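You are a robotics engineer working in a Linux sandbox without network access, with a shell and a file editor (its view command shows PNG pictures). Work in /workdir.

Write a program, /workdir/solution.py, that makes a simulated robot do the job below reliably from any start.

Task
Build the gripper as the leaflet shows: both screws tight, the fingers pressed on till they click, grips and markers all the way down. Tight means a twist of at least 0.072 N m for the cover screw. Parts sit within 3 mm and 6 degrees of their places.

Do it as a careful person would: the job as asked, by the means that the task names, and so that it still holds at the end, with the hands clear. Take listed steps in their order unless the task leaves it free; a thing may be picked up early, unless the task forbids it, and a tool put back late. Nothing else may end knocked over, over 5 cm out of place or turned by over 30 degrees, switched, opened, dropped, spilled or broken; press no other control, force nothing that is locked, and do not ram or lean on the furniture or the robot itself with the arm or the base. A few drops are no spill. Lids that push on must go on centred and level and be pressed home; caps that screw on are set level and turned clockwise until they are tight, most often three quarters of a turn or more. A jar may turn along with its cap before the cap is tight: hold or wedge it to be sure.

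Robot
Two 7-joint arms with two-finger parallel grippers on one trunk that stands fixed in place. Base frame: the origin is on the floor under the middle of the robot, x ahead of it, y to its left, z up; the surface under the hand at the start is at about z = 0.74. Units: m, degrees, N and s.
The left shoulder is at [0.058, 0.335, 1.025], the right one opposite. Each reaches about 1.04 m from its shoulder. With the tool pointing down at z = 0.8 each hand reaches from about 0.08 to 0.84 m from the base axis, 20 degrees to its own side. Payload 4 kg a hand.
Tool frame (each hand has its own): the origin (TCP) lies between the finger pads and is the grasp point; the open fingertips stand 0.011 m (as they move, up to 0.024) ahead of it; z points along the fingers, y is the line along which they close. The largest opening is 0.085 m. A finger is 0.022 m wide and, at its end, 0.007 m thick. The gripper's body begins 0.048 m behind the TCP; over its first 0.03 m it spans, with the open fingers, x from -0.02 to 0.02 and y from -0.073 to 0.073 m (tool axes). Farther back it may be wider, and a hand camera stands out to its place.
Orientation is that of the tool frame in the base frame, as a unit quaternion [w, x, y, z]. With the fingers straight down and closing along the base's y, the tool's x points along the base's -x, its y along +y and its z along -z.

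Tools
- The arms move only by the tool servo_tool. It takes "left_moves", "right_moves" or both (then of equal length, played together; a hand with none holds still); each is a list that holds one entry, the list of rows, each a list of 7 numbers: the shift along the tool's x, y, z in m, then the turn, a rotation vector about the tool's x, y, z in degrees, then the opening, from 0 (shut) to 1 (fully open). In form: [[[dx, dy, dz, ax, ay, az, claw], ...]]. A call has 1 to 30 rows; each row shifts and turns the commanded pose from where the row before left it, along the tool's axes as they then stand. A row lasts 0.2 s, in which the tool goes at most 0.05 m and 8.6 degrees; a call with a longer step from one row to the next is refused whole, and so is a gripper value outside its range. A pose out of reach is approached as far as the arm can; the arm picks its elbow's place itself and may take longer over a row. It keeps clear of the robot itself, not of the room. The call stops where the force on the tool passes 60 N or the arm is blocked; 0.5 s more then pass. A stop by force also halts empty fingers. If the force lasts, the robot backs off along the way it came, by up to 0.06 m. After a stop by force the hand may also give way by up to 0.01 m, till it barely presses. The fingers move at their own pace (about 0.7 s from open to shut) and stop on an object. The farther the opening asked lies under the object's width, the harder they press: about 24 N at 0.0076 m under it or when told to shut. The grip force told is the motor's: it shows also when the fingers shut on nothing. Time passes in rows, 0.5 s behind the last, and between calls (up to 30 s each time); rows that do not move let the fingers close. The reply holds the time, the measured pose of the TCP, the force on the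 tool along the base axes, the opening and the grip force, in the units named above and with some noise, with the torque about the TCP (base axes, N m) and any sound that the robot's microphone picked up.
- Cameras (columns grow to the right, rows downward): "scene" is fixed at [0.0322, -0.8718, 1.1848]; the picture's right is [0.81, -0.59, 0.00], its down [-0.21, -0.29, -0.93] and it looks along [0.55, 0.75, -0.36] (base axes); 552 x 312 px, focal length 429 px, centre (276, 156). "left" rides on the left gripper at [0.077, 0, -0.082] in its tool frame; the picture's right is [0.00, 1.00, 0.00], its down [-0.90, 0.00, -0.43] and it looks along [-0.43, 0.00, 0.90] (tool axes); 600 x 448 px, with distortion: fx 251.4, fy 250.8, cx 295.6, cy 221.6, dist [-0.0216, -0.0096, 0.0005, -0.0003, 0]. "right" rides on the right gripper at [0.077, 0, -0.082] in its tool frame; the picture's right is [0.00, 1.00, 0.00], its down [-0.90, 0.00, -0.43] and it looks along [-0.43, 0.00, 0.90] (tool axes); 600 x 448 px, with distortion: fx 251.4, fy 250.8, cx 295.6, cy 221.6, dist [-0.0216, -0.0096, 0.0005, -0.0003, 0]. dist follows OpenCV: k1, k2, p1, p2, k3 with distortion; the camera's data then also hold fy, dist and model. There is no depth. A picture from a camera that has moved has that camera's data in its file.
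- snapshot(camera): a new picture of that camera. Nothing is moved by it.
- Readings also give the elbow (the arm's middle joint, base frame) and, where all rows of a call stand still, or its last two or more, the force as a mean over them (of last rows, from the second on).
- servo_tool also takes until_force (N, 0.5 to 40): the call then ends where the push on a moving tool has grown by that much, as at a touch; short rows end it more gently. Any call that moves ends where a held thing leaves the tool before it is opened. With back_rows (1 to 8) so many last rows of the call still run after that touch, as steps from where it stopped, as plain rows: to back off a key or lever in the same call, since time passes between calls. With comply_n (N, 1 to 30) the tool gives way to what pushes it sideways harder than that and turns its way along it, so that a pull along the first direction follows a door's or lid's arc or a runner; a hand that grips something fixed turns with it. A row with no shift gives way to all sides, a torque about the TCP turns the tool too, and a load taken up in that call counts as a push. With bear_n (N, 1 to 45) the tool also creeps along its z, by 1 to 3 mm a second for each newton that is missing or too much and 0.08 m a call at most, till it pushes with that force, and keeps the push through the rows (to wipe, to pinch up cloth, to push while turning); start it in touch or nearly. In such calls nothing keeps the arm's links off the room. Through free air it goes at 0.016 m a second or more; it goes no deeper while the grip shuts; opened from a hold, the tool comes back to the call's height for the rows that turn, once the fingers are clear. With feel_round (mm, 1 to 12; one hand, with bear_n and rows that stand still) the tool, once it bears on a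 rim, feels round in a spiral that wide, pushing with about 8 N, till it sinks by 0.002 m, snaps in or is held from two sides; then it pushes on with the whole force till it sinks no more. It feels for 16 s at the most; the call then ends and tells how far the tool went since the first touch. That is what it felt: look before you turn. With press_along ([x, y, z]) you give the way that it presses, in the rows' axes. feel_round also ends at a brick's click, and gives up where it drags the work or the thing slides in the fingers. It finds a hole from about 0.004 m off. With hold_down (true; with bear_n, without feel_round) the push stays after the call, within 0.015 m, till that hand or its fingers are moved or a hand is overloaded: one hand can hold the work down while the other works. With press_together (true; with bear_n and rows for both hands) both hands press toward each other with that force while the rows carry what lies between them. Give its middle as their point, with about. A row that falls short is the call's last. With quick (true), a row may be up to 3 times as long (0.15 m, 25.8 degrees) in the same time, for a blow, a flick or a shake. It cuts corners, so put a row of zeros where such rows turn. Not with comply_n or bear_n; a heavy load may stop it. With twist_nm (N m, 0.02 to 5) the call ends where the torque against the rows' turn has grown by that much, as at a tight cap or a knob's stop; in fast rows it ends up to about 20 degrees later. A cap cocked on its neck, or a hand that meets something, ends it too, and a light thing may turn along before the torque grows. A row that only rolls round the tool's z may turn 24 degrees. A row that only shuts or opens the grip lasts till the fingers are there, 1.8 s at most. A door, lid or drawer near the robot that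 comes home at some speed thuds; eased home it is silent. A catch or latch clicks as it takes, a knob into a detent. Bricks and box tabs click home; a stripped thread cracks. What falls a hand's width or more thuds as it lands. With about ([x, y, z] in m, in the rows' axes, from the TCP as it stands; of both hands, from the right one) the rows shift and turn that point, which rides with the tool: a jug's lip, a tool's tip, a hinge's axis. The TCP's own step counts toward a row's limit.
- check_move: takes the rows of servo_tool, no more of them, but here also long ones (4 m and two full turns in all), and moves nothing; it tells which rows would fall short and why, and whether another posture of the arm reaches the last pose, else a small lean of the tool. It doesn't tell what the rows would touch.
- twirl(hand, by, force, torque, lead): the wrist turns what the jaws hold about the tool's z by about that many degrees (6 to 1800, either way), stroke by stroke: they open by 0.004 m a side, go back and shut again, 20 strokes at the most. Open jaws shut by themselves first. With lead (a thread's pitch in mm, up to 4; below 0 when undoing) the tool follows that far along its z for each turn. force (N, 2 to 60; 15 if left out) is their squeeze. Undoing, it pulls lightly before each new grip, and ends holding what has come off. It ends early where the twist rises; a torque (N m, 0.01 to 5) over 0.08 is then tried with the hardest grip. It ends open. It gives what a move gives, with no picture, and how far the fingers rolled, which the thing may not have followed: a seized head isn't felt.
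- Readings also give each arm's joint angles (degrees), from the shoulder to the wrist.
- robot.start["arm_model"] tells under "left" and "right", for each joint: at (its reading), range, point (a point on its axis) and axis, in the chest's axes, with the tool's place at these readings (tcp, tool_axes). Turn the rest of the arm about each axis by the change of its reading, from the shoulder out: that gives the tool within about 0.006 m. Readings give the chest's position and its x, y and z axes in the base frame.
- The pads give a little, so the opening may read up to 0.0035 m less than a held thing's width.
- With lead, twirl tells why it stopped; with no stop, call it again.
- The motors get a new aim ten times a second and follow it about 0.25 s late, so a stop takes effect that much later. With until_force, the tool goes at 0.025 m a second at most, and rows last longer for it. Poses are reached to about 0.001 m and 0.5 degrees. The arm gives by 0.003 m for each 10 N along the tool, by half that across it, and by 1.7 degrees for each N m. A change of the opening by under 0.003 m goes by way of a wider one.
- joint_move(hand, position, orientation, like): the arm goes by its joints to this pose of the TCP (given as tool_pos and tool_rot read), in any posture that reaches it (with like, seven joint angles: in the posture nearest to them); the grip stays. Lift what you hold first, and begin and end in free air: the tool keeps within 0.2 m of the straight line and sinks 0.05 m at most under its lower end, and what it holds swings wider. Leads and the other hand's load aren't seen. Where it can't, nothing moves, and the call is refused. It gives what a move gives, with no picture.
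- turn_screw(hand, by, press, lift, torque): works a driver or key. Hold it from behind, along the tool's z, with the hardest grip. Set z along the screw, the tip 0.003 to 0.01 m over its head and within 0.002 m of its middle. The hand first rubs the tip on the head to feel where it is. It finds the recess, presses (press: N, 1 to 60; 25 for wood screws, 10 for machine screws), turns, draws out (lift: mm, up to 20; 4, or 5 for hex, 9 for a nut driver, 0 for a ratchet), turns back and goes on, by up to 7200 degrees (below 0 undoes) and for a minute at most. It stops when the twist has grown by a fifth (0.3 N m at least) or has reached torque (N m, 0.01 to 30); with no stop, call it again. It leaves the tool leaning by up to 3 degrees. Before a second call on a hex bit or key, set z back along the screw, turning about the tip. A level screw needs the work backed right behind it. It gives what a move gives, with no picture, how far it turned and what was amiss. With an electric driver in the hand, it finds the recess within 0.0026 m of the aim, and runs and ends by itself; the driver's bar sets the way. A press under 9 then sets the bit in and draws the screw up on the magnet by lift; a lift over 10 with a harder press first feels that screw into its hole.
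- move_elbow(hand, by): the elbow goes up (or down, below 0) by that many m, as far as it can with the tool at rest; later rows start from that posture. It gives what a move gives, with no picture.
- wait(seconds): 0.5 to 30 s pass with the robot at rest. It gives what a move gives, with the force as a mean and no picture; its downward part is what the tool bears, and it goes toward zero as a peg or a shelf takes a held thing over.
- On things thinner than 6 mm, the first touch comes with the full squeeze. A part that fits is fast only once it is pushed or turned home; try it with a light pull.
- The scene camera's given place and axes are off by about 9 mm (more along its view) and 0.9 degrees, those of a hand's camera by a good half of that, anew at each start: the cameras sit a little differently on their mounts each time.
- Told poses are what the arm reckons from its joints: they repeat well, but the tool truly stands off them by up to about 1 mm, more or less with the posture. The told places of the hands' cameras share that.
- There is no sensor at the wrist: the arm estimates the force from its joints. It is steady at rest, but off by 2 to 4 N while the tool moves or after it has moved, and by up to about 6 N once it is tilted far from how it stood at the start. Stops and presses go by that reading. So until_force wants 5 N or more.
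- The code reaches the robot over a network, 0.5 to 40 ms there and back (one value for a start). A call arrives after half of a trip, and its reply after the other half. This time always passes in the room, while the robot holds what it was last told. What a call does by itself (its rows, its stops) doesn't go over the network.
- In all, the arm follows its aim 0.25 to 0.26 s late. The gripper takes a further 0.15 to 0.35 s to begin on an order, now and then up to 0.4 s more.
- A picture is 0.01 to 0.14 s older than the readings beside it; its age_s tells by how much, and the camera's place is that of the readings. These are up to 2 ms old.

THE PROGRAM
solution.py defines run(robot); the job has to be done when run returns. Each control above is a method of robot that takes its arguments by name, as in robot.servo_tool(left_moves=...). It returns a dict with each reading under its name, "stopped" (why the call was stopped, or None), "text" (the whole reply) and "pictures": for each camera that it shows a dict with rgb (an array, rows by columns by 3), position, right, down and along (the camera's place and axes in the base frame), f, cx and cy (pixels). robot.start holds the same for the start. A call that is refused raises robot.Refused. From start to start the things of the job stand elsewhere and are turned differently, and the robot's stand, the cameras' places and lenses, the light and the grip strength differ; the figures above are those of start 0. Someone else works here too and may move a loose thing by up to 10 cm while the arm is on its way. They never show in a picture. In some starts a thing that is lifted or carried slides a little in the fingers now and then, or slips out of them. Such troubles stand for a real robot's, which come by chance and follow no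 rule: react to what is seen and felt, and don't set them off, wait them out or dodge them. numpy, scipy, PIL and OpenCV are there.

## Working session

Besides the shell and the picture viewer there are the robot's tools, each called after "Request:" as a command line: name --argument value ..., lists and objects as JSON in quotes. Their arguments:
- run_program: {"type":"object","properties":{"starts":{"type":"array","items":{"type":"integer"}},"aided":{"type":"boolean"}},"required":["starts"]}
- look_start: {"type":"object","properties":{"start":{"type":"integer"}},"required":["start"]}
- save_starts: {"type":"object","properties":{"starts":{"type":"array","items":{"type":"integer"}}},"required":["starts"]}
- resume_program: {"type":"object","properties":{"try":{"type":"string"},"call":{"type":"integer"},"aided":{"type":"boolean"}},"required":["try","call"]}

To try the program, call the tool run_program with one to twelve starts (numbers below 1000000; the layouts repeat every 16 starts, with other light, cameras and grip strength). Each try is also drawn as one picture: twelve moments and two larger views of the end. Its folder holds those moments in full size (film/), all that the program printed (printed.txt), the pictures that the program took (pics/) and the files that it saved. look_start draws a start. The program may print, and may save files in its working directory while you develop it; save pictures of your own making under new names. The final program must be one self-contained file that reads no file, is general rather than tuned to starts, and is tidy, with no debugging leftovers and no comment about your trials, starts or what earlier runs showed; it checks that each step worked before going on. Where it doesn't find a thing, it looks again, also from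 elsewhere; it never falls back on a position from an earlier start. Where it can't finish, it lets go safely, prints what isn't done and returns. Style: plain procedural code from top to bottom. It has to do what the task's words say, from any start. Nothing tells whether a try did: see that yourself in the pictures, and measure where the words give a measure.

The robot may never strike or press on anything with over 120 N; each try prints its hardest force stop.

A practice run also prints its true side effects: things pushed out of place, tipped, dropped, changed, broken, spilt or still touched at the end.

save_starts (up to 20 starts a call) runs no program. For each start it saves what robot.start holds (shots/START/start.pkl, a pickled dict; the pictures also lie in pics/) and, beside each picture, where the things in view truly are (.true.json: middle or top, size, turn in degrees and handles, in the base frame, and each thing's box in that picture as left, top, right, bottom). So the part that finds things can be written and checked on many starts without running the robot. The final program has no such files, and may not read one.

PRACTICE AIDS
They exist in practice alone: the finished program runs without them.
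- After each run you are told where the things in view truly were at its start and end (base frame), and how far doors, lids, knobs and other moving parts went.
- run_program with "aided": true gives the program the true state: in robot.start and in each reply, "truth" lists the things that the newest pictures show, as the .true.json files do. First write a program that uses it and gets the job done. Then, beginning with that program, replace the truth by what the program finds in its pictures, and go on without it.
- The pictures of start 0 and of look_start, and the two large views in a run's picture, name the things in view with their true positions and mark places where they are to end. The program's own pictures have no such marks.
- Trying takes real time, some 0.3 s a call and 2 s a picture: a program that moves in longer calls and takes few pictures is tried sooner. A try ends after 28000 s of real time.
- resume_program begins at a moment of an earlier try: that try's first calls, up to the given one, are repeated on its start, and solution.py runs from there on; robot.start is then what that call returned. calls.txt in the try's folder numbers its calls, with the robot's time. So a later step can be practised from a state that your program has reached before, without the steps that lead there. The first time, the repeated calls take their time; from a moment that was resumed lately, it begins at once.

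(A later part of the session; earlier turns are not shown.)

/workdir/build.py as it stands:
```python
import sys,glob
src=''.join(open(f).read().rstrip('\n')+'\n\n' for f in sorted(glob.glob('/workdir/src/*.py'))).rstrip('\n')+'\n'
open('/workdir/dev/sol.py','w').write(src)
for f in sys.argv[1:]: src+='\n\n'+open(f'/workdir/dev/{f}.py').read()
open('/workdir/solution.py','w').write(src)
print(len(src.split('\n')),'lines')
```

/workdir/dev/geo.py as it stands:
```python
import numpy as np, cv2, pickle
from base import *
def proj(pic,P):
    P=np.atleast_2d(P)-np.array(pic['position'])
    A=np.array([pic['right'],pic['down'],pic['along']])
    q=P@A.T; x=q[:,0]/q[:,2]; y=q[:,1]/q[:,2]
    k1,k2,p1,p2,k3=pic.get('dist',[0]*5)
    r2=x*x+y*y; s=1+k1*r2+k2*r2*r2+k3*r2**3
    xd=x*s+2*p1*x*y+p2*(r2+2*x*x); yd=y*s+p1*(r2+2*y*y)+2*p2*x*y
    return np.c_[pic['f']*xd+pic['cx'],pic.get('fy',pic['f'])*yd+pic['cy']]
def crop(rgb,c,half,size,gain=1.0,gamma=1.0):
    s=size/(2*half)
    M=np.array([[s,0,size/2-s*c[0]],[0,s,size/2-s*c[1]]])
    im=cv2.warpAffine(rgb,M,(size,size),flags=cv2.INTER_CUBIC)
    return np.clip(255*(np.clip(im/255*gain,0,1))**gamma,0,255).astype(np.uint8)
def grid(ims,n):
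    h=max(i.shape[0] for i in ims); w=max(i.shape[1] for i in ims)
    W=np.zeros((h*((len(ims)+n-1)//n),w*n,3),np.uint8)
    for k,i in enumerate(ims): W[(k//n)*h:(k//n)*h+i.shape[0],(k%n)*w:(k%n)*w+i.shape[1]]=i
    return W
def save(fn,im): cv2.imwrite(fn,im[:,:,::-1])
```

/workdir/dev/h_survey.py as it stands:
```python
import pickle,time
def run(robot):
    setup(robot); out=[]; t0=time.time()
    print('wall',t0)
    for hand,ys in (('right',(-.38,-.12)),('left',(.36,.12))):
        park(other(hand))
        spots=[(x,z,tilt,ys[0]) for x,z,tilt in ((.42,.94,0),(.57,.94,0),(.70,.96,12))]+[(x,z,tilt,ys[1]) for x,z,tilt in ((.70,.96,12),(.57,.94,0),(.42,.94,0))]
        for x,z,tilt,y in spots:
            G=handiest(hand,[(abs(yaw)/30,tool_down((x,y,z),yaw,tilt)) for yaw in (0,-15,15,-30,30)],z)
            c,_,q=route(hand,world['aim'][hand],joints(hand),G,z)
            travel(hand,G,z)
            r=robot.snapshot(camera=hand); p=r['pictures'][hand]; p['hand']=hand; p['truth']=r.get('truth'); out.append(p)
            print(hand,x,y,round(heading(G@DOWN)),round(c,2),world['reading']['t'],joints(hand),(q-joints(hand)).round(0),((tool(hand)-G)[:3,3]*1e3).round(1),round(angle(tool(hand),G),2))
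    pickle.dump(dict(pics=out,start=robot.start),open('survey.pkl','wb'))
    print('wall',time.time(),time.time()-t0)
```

Request:
run_program --starts '[0,1,2,3]' --aided true

```text
start 0: the program ran to its end; ended at 26 s after 26 calls; force stops 0; side effects: none; picture: runs/009_start0/film.png
truly, at the start (base frame, m): gripper housing middle [0.379, -0.022, 0.764], turned 112.0 degrees; servo middle [0.588, 0.139, 0.762], turned -103.0 degrees; pinion middle [0.499, -0.485, 0.745], turned -69.0 degrees; jaw rack middle [0.777, 0.074, 0.757], turned -170.0 degrees; jaw rack middle [0.662, -0.314, 0.757], turned 35.0 degrees; slotted cover middle [0.545, 0.012, 0.744], turned -86.0 degrees; finger grip middle [0.391, 0.106, 0.75], turned -43.0 degrees; finger marker middle [0.421, -0.133, 0.747], turned -39.0 degrees; finger grip middle [0.626, -0.11, 0.752], turned 95.0 degrees; finger marker middle [0.683, -0.191, 0.749], turned -16.0 degrees; cover screw middle [0.592, -0.263, 0.75], turned -119.0 degrees; cover screw middle [0.572, -0.146, 0.75], turned 37.0 degrees; gripper finger middle [0.725, 0.247, 0.765], turned -105.0 degrees; gripper finger middle [0.563, -0.194, 0.767], turned -118.0 degrees; leaflet middle [0.867, -0.183, 0.873], turned -90.0 degrees; cross screwdriver middle [0.641, -0.448, 0.755], turned 177.0 degrees
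truly, at the end (base frame, m): gripper housing middle [0.379, -0.022, 0.764], turned 112.0 degrees; servo middle [0.588, 0.139, 0.762], turned -103.0 degrees; pinion middle [0.499, -0.485, 0.745], turned -69.0 degrees; jaw rack middle [0.777, 0.074, 0.757], turned -170.0 degrees; jaw rack middle [0.662, -0.314, 0.757], turned 35.0 degrees; slotted cover middle [0.545, 0.012, 0.744], turned -86.0 degrees; finger grip middle [0.391, 0.106, 0.75], turned -43.0 degrees; finger marker middle [0.421, -0.133, 0.747], turned -39.0 degrees; finger grip middle [0.626, -0.11, 0.752], turned 95.0 degrees; finger marker middle [0.683, -0.191, 0.749], turned -16.0 degrees; cover screw middle [0.592, -0.263, 0.75], turned -119.0 degrees; cover screw middle [0.572, -0.146, 0.75], turned 37.0 degrees; gripper finger middle [0.725, 0.247, 0.765], turned -105.0 degrees; gripper finger middle [0.563, -0.194, 0.767], turned -118.0 degrees; rover battery middle [0.509, -0.68, 0.753], turned -90.0 degrees; cross screwdriver middle [0.641, -0.448, 0.755], turned 177.0 degrees
wall 1798015617.0925283
right 0.42 -0.38 -15 0.15 4.1 [-38.1  18.9 -38.4 109.8  14.2  55.8 158.3] [ 0.  0.  0. -0. -0.  0. -0.] [-0.1  0.  -0.1] 0.24
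right 0.57 -0.38 -15 0.1 5.7 [-25.3  37.1 -34.   80.9  21.3  68.5 153.9] [-0. -0. -0.  0. -0. -0. -0.] [ 0.  -0.3 -0.7] 0.13
right 0.7 -0.38 -15 0.1 7.2 [-17.9  44.6 -31.3  62.9  27.3  67.3 153. ] [ 0. -0.  0.  0.  0. -0. -0.] [-0.3 -0.3 -0.1] 0.2
right 0.7 -0.12 0 0.15 9.3 [  7.5  49.9 -32.3  52.6  31.   73.1 145.6] [-0. -0. -0.  0.  0. -0. -0.] [ 0.3 -0.1 -0.2] 0.24
right 0.57 -0.12 0 0.07 10.7 [  4.   42.4 -35.9  72.   24.5  73.  140.5] [-0.  0. -0. -0. -0.  0. -0.] [-0.3 -0.7 -0.1] 0.28
right 0.42 -0.12 0 0.1 12.2 [  1.7  26.7 -40.7 100.3  19.9  60.3 130.7] [ 0. -0.  0. -0. -0.  0.  0.] [ 0.1  0.1 -0.9] 0.2
left 0.42 0.36 15 0.1 17.5 [-33.   18.2 -35.6 110.1  12.7  55.7 156.3] [-1.  0. -1. -0.  0.  0. -0.] [ 0.1 -0.4  0. ] 0.13
left 0.57 0.36 0 0.6 19.1 [-23.7  37.2 -35.3  81.3  22.1  68.5 165.9] [-0. -0.  0.  0. -0.  0.  0.] [ 0.  -0.5 -0.9] 0.16
left 0.7 0.36 0 0.8 20.7 [-18.9  44.7 -34.   64.   26.3  66.1 167. ] [ 0. -0.  0. -0. -0.  0.  0.] [-0.8  0.1 -0.4] 0.17
left 0.7 0.12 0 0.15 22.8 [  8.1  49.3 -30.4  53.2  29.5  72.2 146.2] [ 0.  0.  0. -0. -0.  0.  0.] [ 0.2  0.  -0.5] 0.17
left 0.57 0.12 0 0.07 24.1 [  5.   42.1 -34.   71.6  23.2  73.1 141.2] [-0. -0. -0.  0. -0. -0.  0.] [-0.1  0.5 -0.3] 0.28
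left 0.42 0.12 0 0.1 25.7 [  2.9  26.2 -38.7 100.2  18.7  60.4 131.7] [ 0. -0.  0.  0. -0. -0.  0.] [-0.3  0.4  0.2] 0.28
wall 1798015644.1535113 27.060983896255493

start 1: the program ran to its end; ended at 35 s after 27 calls; force stops 0; side effects: none; picture: runs/009_start1/film.png
truly, at the start (base frame, m): gripper housing middle [0.495, -0.165, 0.766], turned 170.0 degrees; servo middle [0.621, 0.095, 0.762], turned -140.0 degrees; pinion middle [0.723, 0.032, 0.745], turned -114.0 degrees; jaw rack middle [0.652, -0.097, 0.757], turned -13.0 degrees; jaw rack middle [0.55, -0.453, 0.757], turned 65.0 degrees; slotted cover middle [0.492, 0.109, 0.744], turned -64.0 degrees; finger grip middle [0.905, 0.088, 0.752], turned -150.0 degrees; finger marker middle [0.624, -0.212, 0.749], turned -138.0 degrees; finger grip middle [0.729, -0.066, 0.752], turned 90.0 degrees; finger marker middle [0.742, -0.224, 0.749], turned 114.0 degrees; cover screw middle [0.713, -0.125, 0.75], turned 16.0 degrees; cover screw middle [0.643, -0.053, 0.75], turned 102.0 degrees; gripper finger middle [0.756, -0.28, 0.767], turned 44.0 degrees; gripper finger middle [0.687, 0.161, 0.767], turned -73.0 degrees; cross screwdriver middle [0.738, -0.442, 0.755], turned -156.0 degrees; rover battery middle [0.559, -0.63, 0.753], turned -90.0 degrees
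truly, at the end (base frame, m): gripper housing middle [0.495, -0.165, 0.766], turned 170.0 degrees; servo middle [0.621, 0.095, 0.762], turned -140.0 degrees; pinion middle [0.723, 0.032, 0.745], turned -114.0 degrees; jaw rack middle [0.652, -0.097, 0.757], turned -13.0 degrees; jaw rack middle [0.55, -0.453, 0.757], turned 65.0 degrees; slotted cover middle [0.492, 0.109, 0.744], turned -64.0 degrees; finger grip middle [0.905, 0.088, 0.752], turned -150.0 degrees; finger marker middle [0.624, -0.212, 0.749], turned -138.0 degrees; finger grip middle [0.729, -0.066, 0.752], turned 90.0 degrees; finger marker middle [0.742, -0.224, 0.749], turned 114.0 degrees; gripper finger middle [0.756, -0.28, 0.767], turned 44.0 degrees; gripper finger middle [0.687, 0.161, 0.767], turned -73.0 degrees; rover battery middle [0.559, -0.63, 0.753], turned -90.0 degrees
wall 1798015617.1881554
right 0.42 -0.38 0 0.07 4.5 [  32.6   19.    52.7  112.1  -18.1   57.3 -151.5] [ 0.  0.  0. -0. -0.  0.  0.] [-0.3  0.3  0.4] 0.26
right 0.57 -0.38 0 0.1 6.1 [  20.9   38.1   46.5   82.8  -28.    71.4 -151.5] [ 0. -0.  0.  0. -0. -0.  0.] [ 0.6 -0.2 -1.1] 0.36
right 0.7 -0.38 0 0.1 7.7 [  15.2   45.1   43.9   65.2  -35.3   69.7 -154.1] [ 0. -0.  0.  0. -0. -0.  0.] [-0.1  0.5 -0.2] 0.29
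right 0.7 -0.12 30 0.15 9.7 [  31.8   48.1   36.3   55.9  -31.9   72.3 -151.2] [-0.  0.  0. -0. -1.  1.  0.] [-0.3  0.2 -0.3] 0.24
right 0.57 -0.12 0 1.02 19.2 [  5.8  41.4 -31.7  72.1  21.6  72.1 142.5] [ 0.  0.  0. -0. -0.  0.  0.] [ 0.1 -0.6 -0.8] 0.26
right 0.42 -0.12 0 0.1 20.7 [  5.4  25.1 -34.8 100.6  16.6  59.4 133.9] [-1.  0. -1. -0.  0.  0. -0.] [-0.4 -0.6 -0.4] 0.26
left 0.42 0.36 15 0.59 26.8 [-16.4  15.2 -14.4 110.7   4.9  54.6 164.5] [ 0.  0.  0. -0. -0.  0.  1.] [-0.1 -0.3  0.4] 0.26
left 0.57 0.36 15 0.17 28.4 [-11.7  33.3 -13.8  82.    8.5  65.7 161.4] [ 0. -0.  1. -0. -1.  0.  1.] [ 0.1  0.  -0.6] 0.31
left 0.7 0.36 15 0.1 30.0 [ -6.9  41.6 -11.   63.4  11.2  64.5 160.7] [-0. -0. -1.  1.  1. -0. -1.] [ 0.3 -0.9  0. ] 0.63
left 0.7 0.12 0 0.15 32.1 [ 14.   47.1 -14.6  53.4  16.3  70.  152.6] [ 1. -0.  2.  0. -1. -0.  1.] [-0.6 -0.3 -0.4] 0.26
left 0.57 0.12 0 0.07 33.5 [ 13.6  38.6 -16.3  72.6  11.1  70.  149.7] [-1.  0. -1. -0.  1.  1. -0.] [ 0.2  0.2 -0.1] 0.41
left 0.42 0.12 0 0.1 35.0 [ 15.1  22.6 -20.4 100.8   9.1  58.1 141.1] [ 1. -0.  1. -0. -1.  0.  1.] [0.3 0.7 0. ] 0.16
wall 1798015652.2607853 35.072630882263184

start 2: the program ran to its end; ended at 30 s after 27 calls; force stops 0; side effects: none; picture: runs/009_start2/film.png
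truly, at the start (base frame, m): gripper housing middle [0.616, -0.11, 0.766], turned 5.0 degrees; servo middle [0.691, 0.109, 0.762], turned -51.0 degrees; pinion middle [0.365, 0.005, 0.743], turned -134.0 degrees; jaw rack middle [0.551, 0.139, 0.757], turned -54.0 degrees; jaw rack middle [0.429, -0.278, 0.756], turned 162.0 degrees; slotted cover middle [0.685, 0.233, 0.744], turned 100.0 degrees; finger grip middle [0.492, 0.06, 0.752], turned 153.0 degrees; finger marker middle [0.411, -0.342, 0.747], turned 101.0 degrees; finger grip middle [0.506, -0.144, 0.752], turned -15.0 degrees; finger marker middle [0.668, 0.025, 0.749], turned 132.0 degrees; cover screw middle [0.598, 0.032, 0.75], turned -116.0 degrees; cover screw middle [0.48, -0.11, 0.75], turned 84.0 degrees; gripper finger middle [0.62, -0.021, 0.767], turned -131.0 degrees; gripper finger middle [0.698, -0.23, 0.767], turned 73.0 degrees
truly, at the end (base frame, m): gripper housing middle [0.616, -0.11, 0.766], turned 5.0 degrees; servo middle [0.691, 0.109, 0.762], turned -51.0 degrees; pinion middle [0.365, 0.005, 0.743], turned -134.0 degrees; jaw rack middle [0.551, 0.139, 0.757], turned -54.0 degrees; jaw rack middle [0.429, -0.278, 0.756], turned 162.0 degrees; slotted cover middle [0.685, 0.233, 0.744], turned 100.0 degrees; finger grip middle [0.492, 0.06, 0.752], turned 153.0 degrees; finger marker middle [0.411, -0.342, 0.747], turned 101.0 degrees; finger grip middle [0.506, -0.144, 0.752], turned -15.0 degrees; finger marker middle [0.668, 0.025, 0.749], turned 132.0 degrees; cover screw middle [0.598, 0.032, 0.75], turned -116.0 degrees; cover screw middle [0.48, -0.11, 0.75], turned 84.0 degrees; gripper finger middle [0.62, -0.021, 0.767], turned -131.0 degrees; gripper finger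 middle [0.698, -0.23, 0.767], turned 73.0 degrees; rover battery middle [0.509, -0.58, 0.753], turned -90.0 degrees; cross screwdriver middle [0.629, -0.376, 0.755], turned 178.0 degrees
wall 1798015616.4173467
right 0.42 -0.38 0 1.08 5.2 [-55.8  30.3 -68.2 109.2  31.8  62.5 154.7] [ 0. -0.  0. -0. -0.  0. -0.] [-0.4 -1.1 -0.3] 0.11
right 0.57 -0.38 0 0.58 7.0 [-35.8  45.1 -57.9  80.5  38.4  75.3 156.1] [-0.  0. -0.  0.  0. -0. -0.] [ 0.5 -0.4 -0.1] 0.0
right 0.7 -0.38 0 0.28 8.6 [-27.5  51.  -54.7  62.6  43.9  72.8 160. ] [-1.  0. -1.  0.  1. -0. -1.] [-0.2  0.   0.2] 0.39
right 0.7 -0.12 0 0.15 10.7 [  2.3  53.8 -49.5  52.5  45.7  77.5 139.3] [-0.  0. -0.  0.  0.  0. -0.] [0.3 0.3 1.1] 0.17
right 0.57 -0.12 0 0.07 12.1 [ -3.3  48.3 -54.5  71.6  38.5  78.3 131.2] [ 0. -0.  1. -0. -1. -0.  1.] [ 0.2 -0.9 -0.4] 0.28
right 0.42 -0.12 0 0.39 13.7 [ -9.5  34.5 -61.5 100.1  33.3  65.7 117.8] [ 0. -0.  1. -0. -1. -0.  1.] [ 0.  -0.2 -0.4] 0.28
left 0.42 0.36 15 0.23 21.7 [-22.5  16.1 -21.7 110.2   7.   55.  162.3] [ 0. -0. -0.  0.  0. -0. -0.] [ 0.7 -0.4  0.7] 0.31
left 0.57 0.36 15 0.1 23.3 [-15.4  34.  -20.1  81.8  12.3  66.3 158.7] [ 0.  0.  1. -0. -1. -0.  0.] [-0.1 -0.2  0.3] 0.31
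left 0.7 0.36 15 0.1 25.0 [-10.2  42.3 -18.4  63.4  17.5  65.2 156.8] [ 0. -0.  1.  0. -1. -0.  0.] [0.2 0.  0.5] 0.22
left 0.7 0.12 0 0.15 27.1 [ 12.   47.5 -19.6  53.8  20.7  70.  150.3] [-0.  0. -1. -1.  0.  1.  0.] [ 0.3  0.1 -0.4] 0.31
left 0.57 0.12 0 0.07 28.7 [  9.8  39.7 -23.5  72.3  15.7  70.9 146.4] [ 0.  0.  1. -0. -0.  0.  0.] [-0.3  0.7 -0.1] 0.16
left 0.42 0.12 0 0.1 30.4 [ 11.3  23.4 -26.1 100.8  11.9  58.4 138.1] [-1.  0. -1. -0.  0.  0. -0.] [-0.7 -0.6 -0.3] 0.16
wall 1798015646.647571 30.230225801467896

start 3: the program ran to its end; ended at 28 s after 26 calls; force stops 0; side effects: none; picture: runs/009_start3/film.png
truly, at the start (base frame, m): gripper housing middle [0.603, -0.081, 0.766], turned -96.0 degrees; servo middle [0.479, 0.124, 0.762], turned -161.0 degrees; pinion middle [0.431, -0.096, 0.743], turned -72.0 degrees; jaw rack middle [0.419, 0.05, 0.756], turned 176.0 degrees; jaw rack middle [0.372, -0.285, 0.755], turned -167.0 degrees; slotted cover middle [0.561, 0.107, 0.744], turned 96.0 degrees; finger grip middle [0.642, 0.135, 0.752], turned 78.0 degrees; finger marker middle [0.534, -0.056, 0.749], turned 62.0 degrees; finger grip middle [0.686, 0.142, 0.752], turned 60.0 degrees; finger marker middle [0.542, -0.318, 0.749], turned 64.0 degrees; cover screw middle [0.54, -0.014, 0.75], turned -67.0 degrees; cover screw middle [0.674, -0.036, 0.75], turned 175.0 degrees; gripper finger middle [0.69, 0.326, 0.765], turned 127.0 degrees; gripper finger middle [0.752, 0.232, 0.767], turned 87.0 degrees
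truly, at the end (base frame, m): gripper housing middle [0.603, -0.081, 0.766], turned -96.0 degrees; servo middle [0.479, 0.124, 0.762], turned -161.0 degrees; pinion middle [0.431, -0.096, 0.743], turned -72.0 degrees; jaw rack middle [0.419, 0.05, 0.756], turned 176.0 degrees; jaw rack middle [0.372, -0.285, 0.755], turned -167.0 degrees; slotted cover middle [0.561, 0.107, 0.744], turned 96.0 degrees; finger grip middle [0.642, 0.135, 0.752], turned 78.0 degrees; finger marker middle [0.534, -0.056, 0.749], turned 62.0 degrees; finger grip middle [0.686, 0.142, 0.752], turned 60.0 degrees; finger marker middle [0.542, -0.318, 0.749], turned 64.0 degrees; cover screw middle [0.54, -0.014, 0.75], turned -67.0 degrees; gripper finger middle [0.69, 0.326, 0.765], turned 127.0 degrees; gripper finger middle [0.752, 0.232, 0.767], turned 87.0 degrees; rover battery middle [0.509, -0.58, 0.753], turned -90.0 degrees; gear motor middle [0.509, -0.691, 0.751], turned 90.0 degrees; cross screwdriver middle [0.666, -0.396, 0.755], turned 163.0 degrees
wall 1798015616.4136596
right 0.42 -0.38 -15 0.15 5.1 [-35.1  18.3 -34.1 109.6  12.   55.9 160.4] [ 0. -0. -0.  0.  0. -0. -0.] [-0.4 -0.5 -0.2] 0.26
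right 0.57 -0.38 -15 0.1 6.8 [-23.5  36.3 -30.6  80.9  18.8  68.1 155.7] [ 0. -0.  0.  0.  0. -0.  0.] [-0.2  0.5 -0.1] 0.26
right 0.7 -0.38 -15 0.1 8.4 [-16.2  43.7 -27.9  63.5  25.1  66.  153.8] [-0.  0.  0. -0. -0.  0.  1.] [0.8 1.1 0.4] 0.4
right 0.7 -0.12 0 0.15 10.4 [  8.4  49.  -29.6  53.4  28.9  72.1 146.4] [ 0.  0.  0. -0. -0.  0.  0.] [-1.4  0.4  0.2] 0.17
right 0.57 -0.12 0 0.07 11.9 [  5.2  41.8 -33.3  71.9  22.7  72.8 142. ] [ 0.  0.  0. -0. -0. -0. -0.] [-0.7 -1.   0.2] 0.41
right 0.42 -0.12 0 0.1 13.5 [  4.3  25.7 -36.4 100.2  17.4  59.9 132.9] [-1.  0. -1.  0.  1.  0. -0.] [ 0.3 -0.5 -0.4] 0.28
left 0.42 0.36 15 0.23 19.7 [-27.4  17.2 -28.2 110.1   9.5  55.3 160. ] [-0. -0. -0.  0.  0. -0. -0.] [ 0.5 -0.7 -0.7] 0.31
left 0.57 0.36 15 0.1 21.3 [-18.4  35.2 -25.5  81.4  15.7  67.2 156. ] [ 0. -0.  0.  0. -0. -0.  0.] [-0.1  0.4 -0.7] 0.37
left 0.7 0.36 15 0.1 22.9 [-12.4  43.  -23.3  63.3  21.3  65.9 154.2] [ 0. -0.  0.  0. -0. -0.  0.] [ 0.6 -0.6  0.6] 0.17
left 0.7 0.12 0 0.15 25.1 [  9.9  48.5 -25.5  53.3  25.5  71.5 147.9] [ 0. -0.  0. -0. -0. -0.  1.] [-0.4  0.  -0.4] 0.26
left 0.57 0.12 0 0.07 26.5 [  6.8  40.8 -29.4  72.3  19.7  71.7 143.9] [ 0.  0.  0. -0. -0.  0. -0.] [-0.8  1.   0. ] 0.28
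left 0.42 0.12 0 0.1 28.1 [  7.   24.6 -32.2 100.6  15.   59.  135.6] [-1.  0. -1. -0.  1.  0. -1.] [-0.2  0.6 -0.7] 0.28
wall 1798015646.788593 30.374934196472168
```

```bash
cd /workdir; sed -i '/print(/d' dev/h_survey.py; python build.py h_survey
cat > /tmp/p.py <<'E'
import sys,pickle; sys.path.insert(0,'/workdir/dev')
from geo import *
d=pickle.load(open('/workdir/runs/009_start3/survey.pkl','rb'))
save('/workdir/v/a.png',grid([p['rgb'][::-1,::-1][100:] for p in d['pics']],3))
print(d['pics'][0].keys())
E
python /tmp/p.py
```

```text
287 lines
dict_keys(['position', 'right', 'down', 'along', 'f', 'cx', 'cy', 'fy', 'dist', 'model', 'age_s', 'rgb', 'hand', 'truth'])
```

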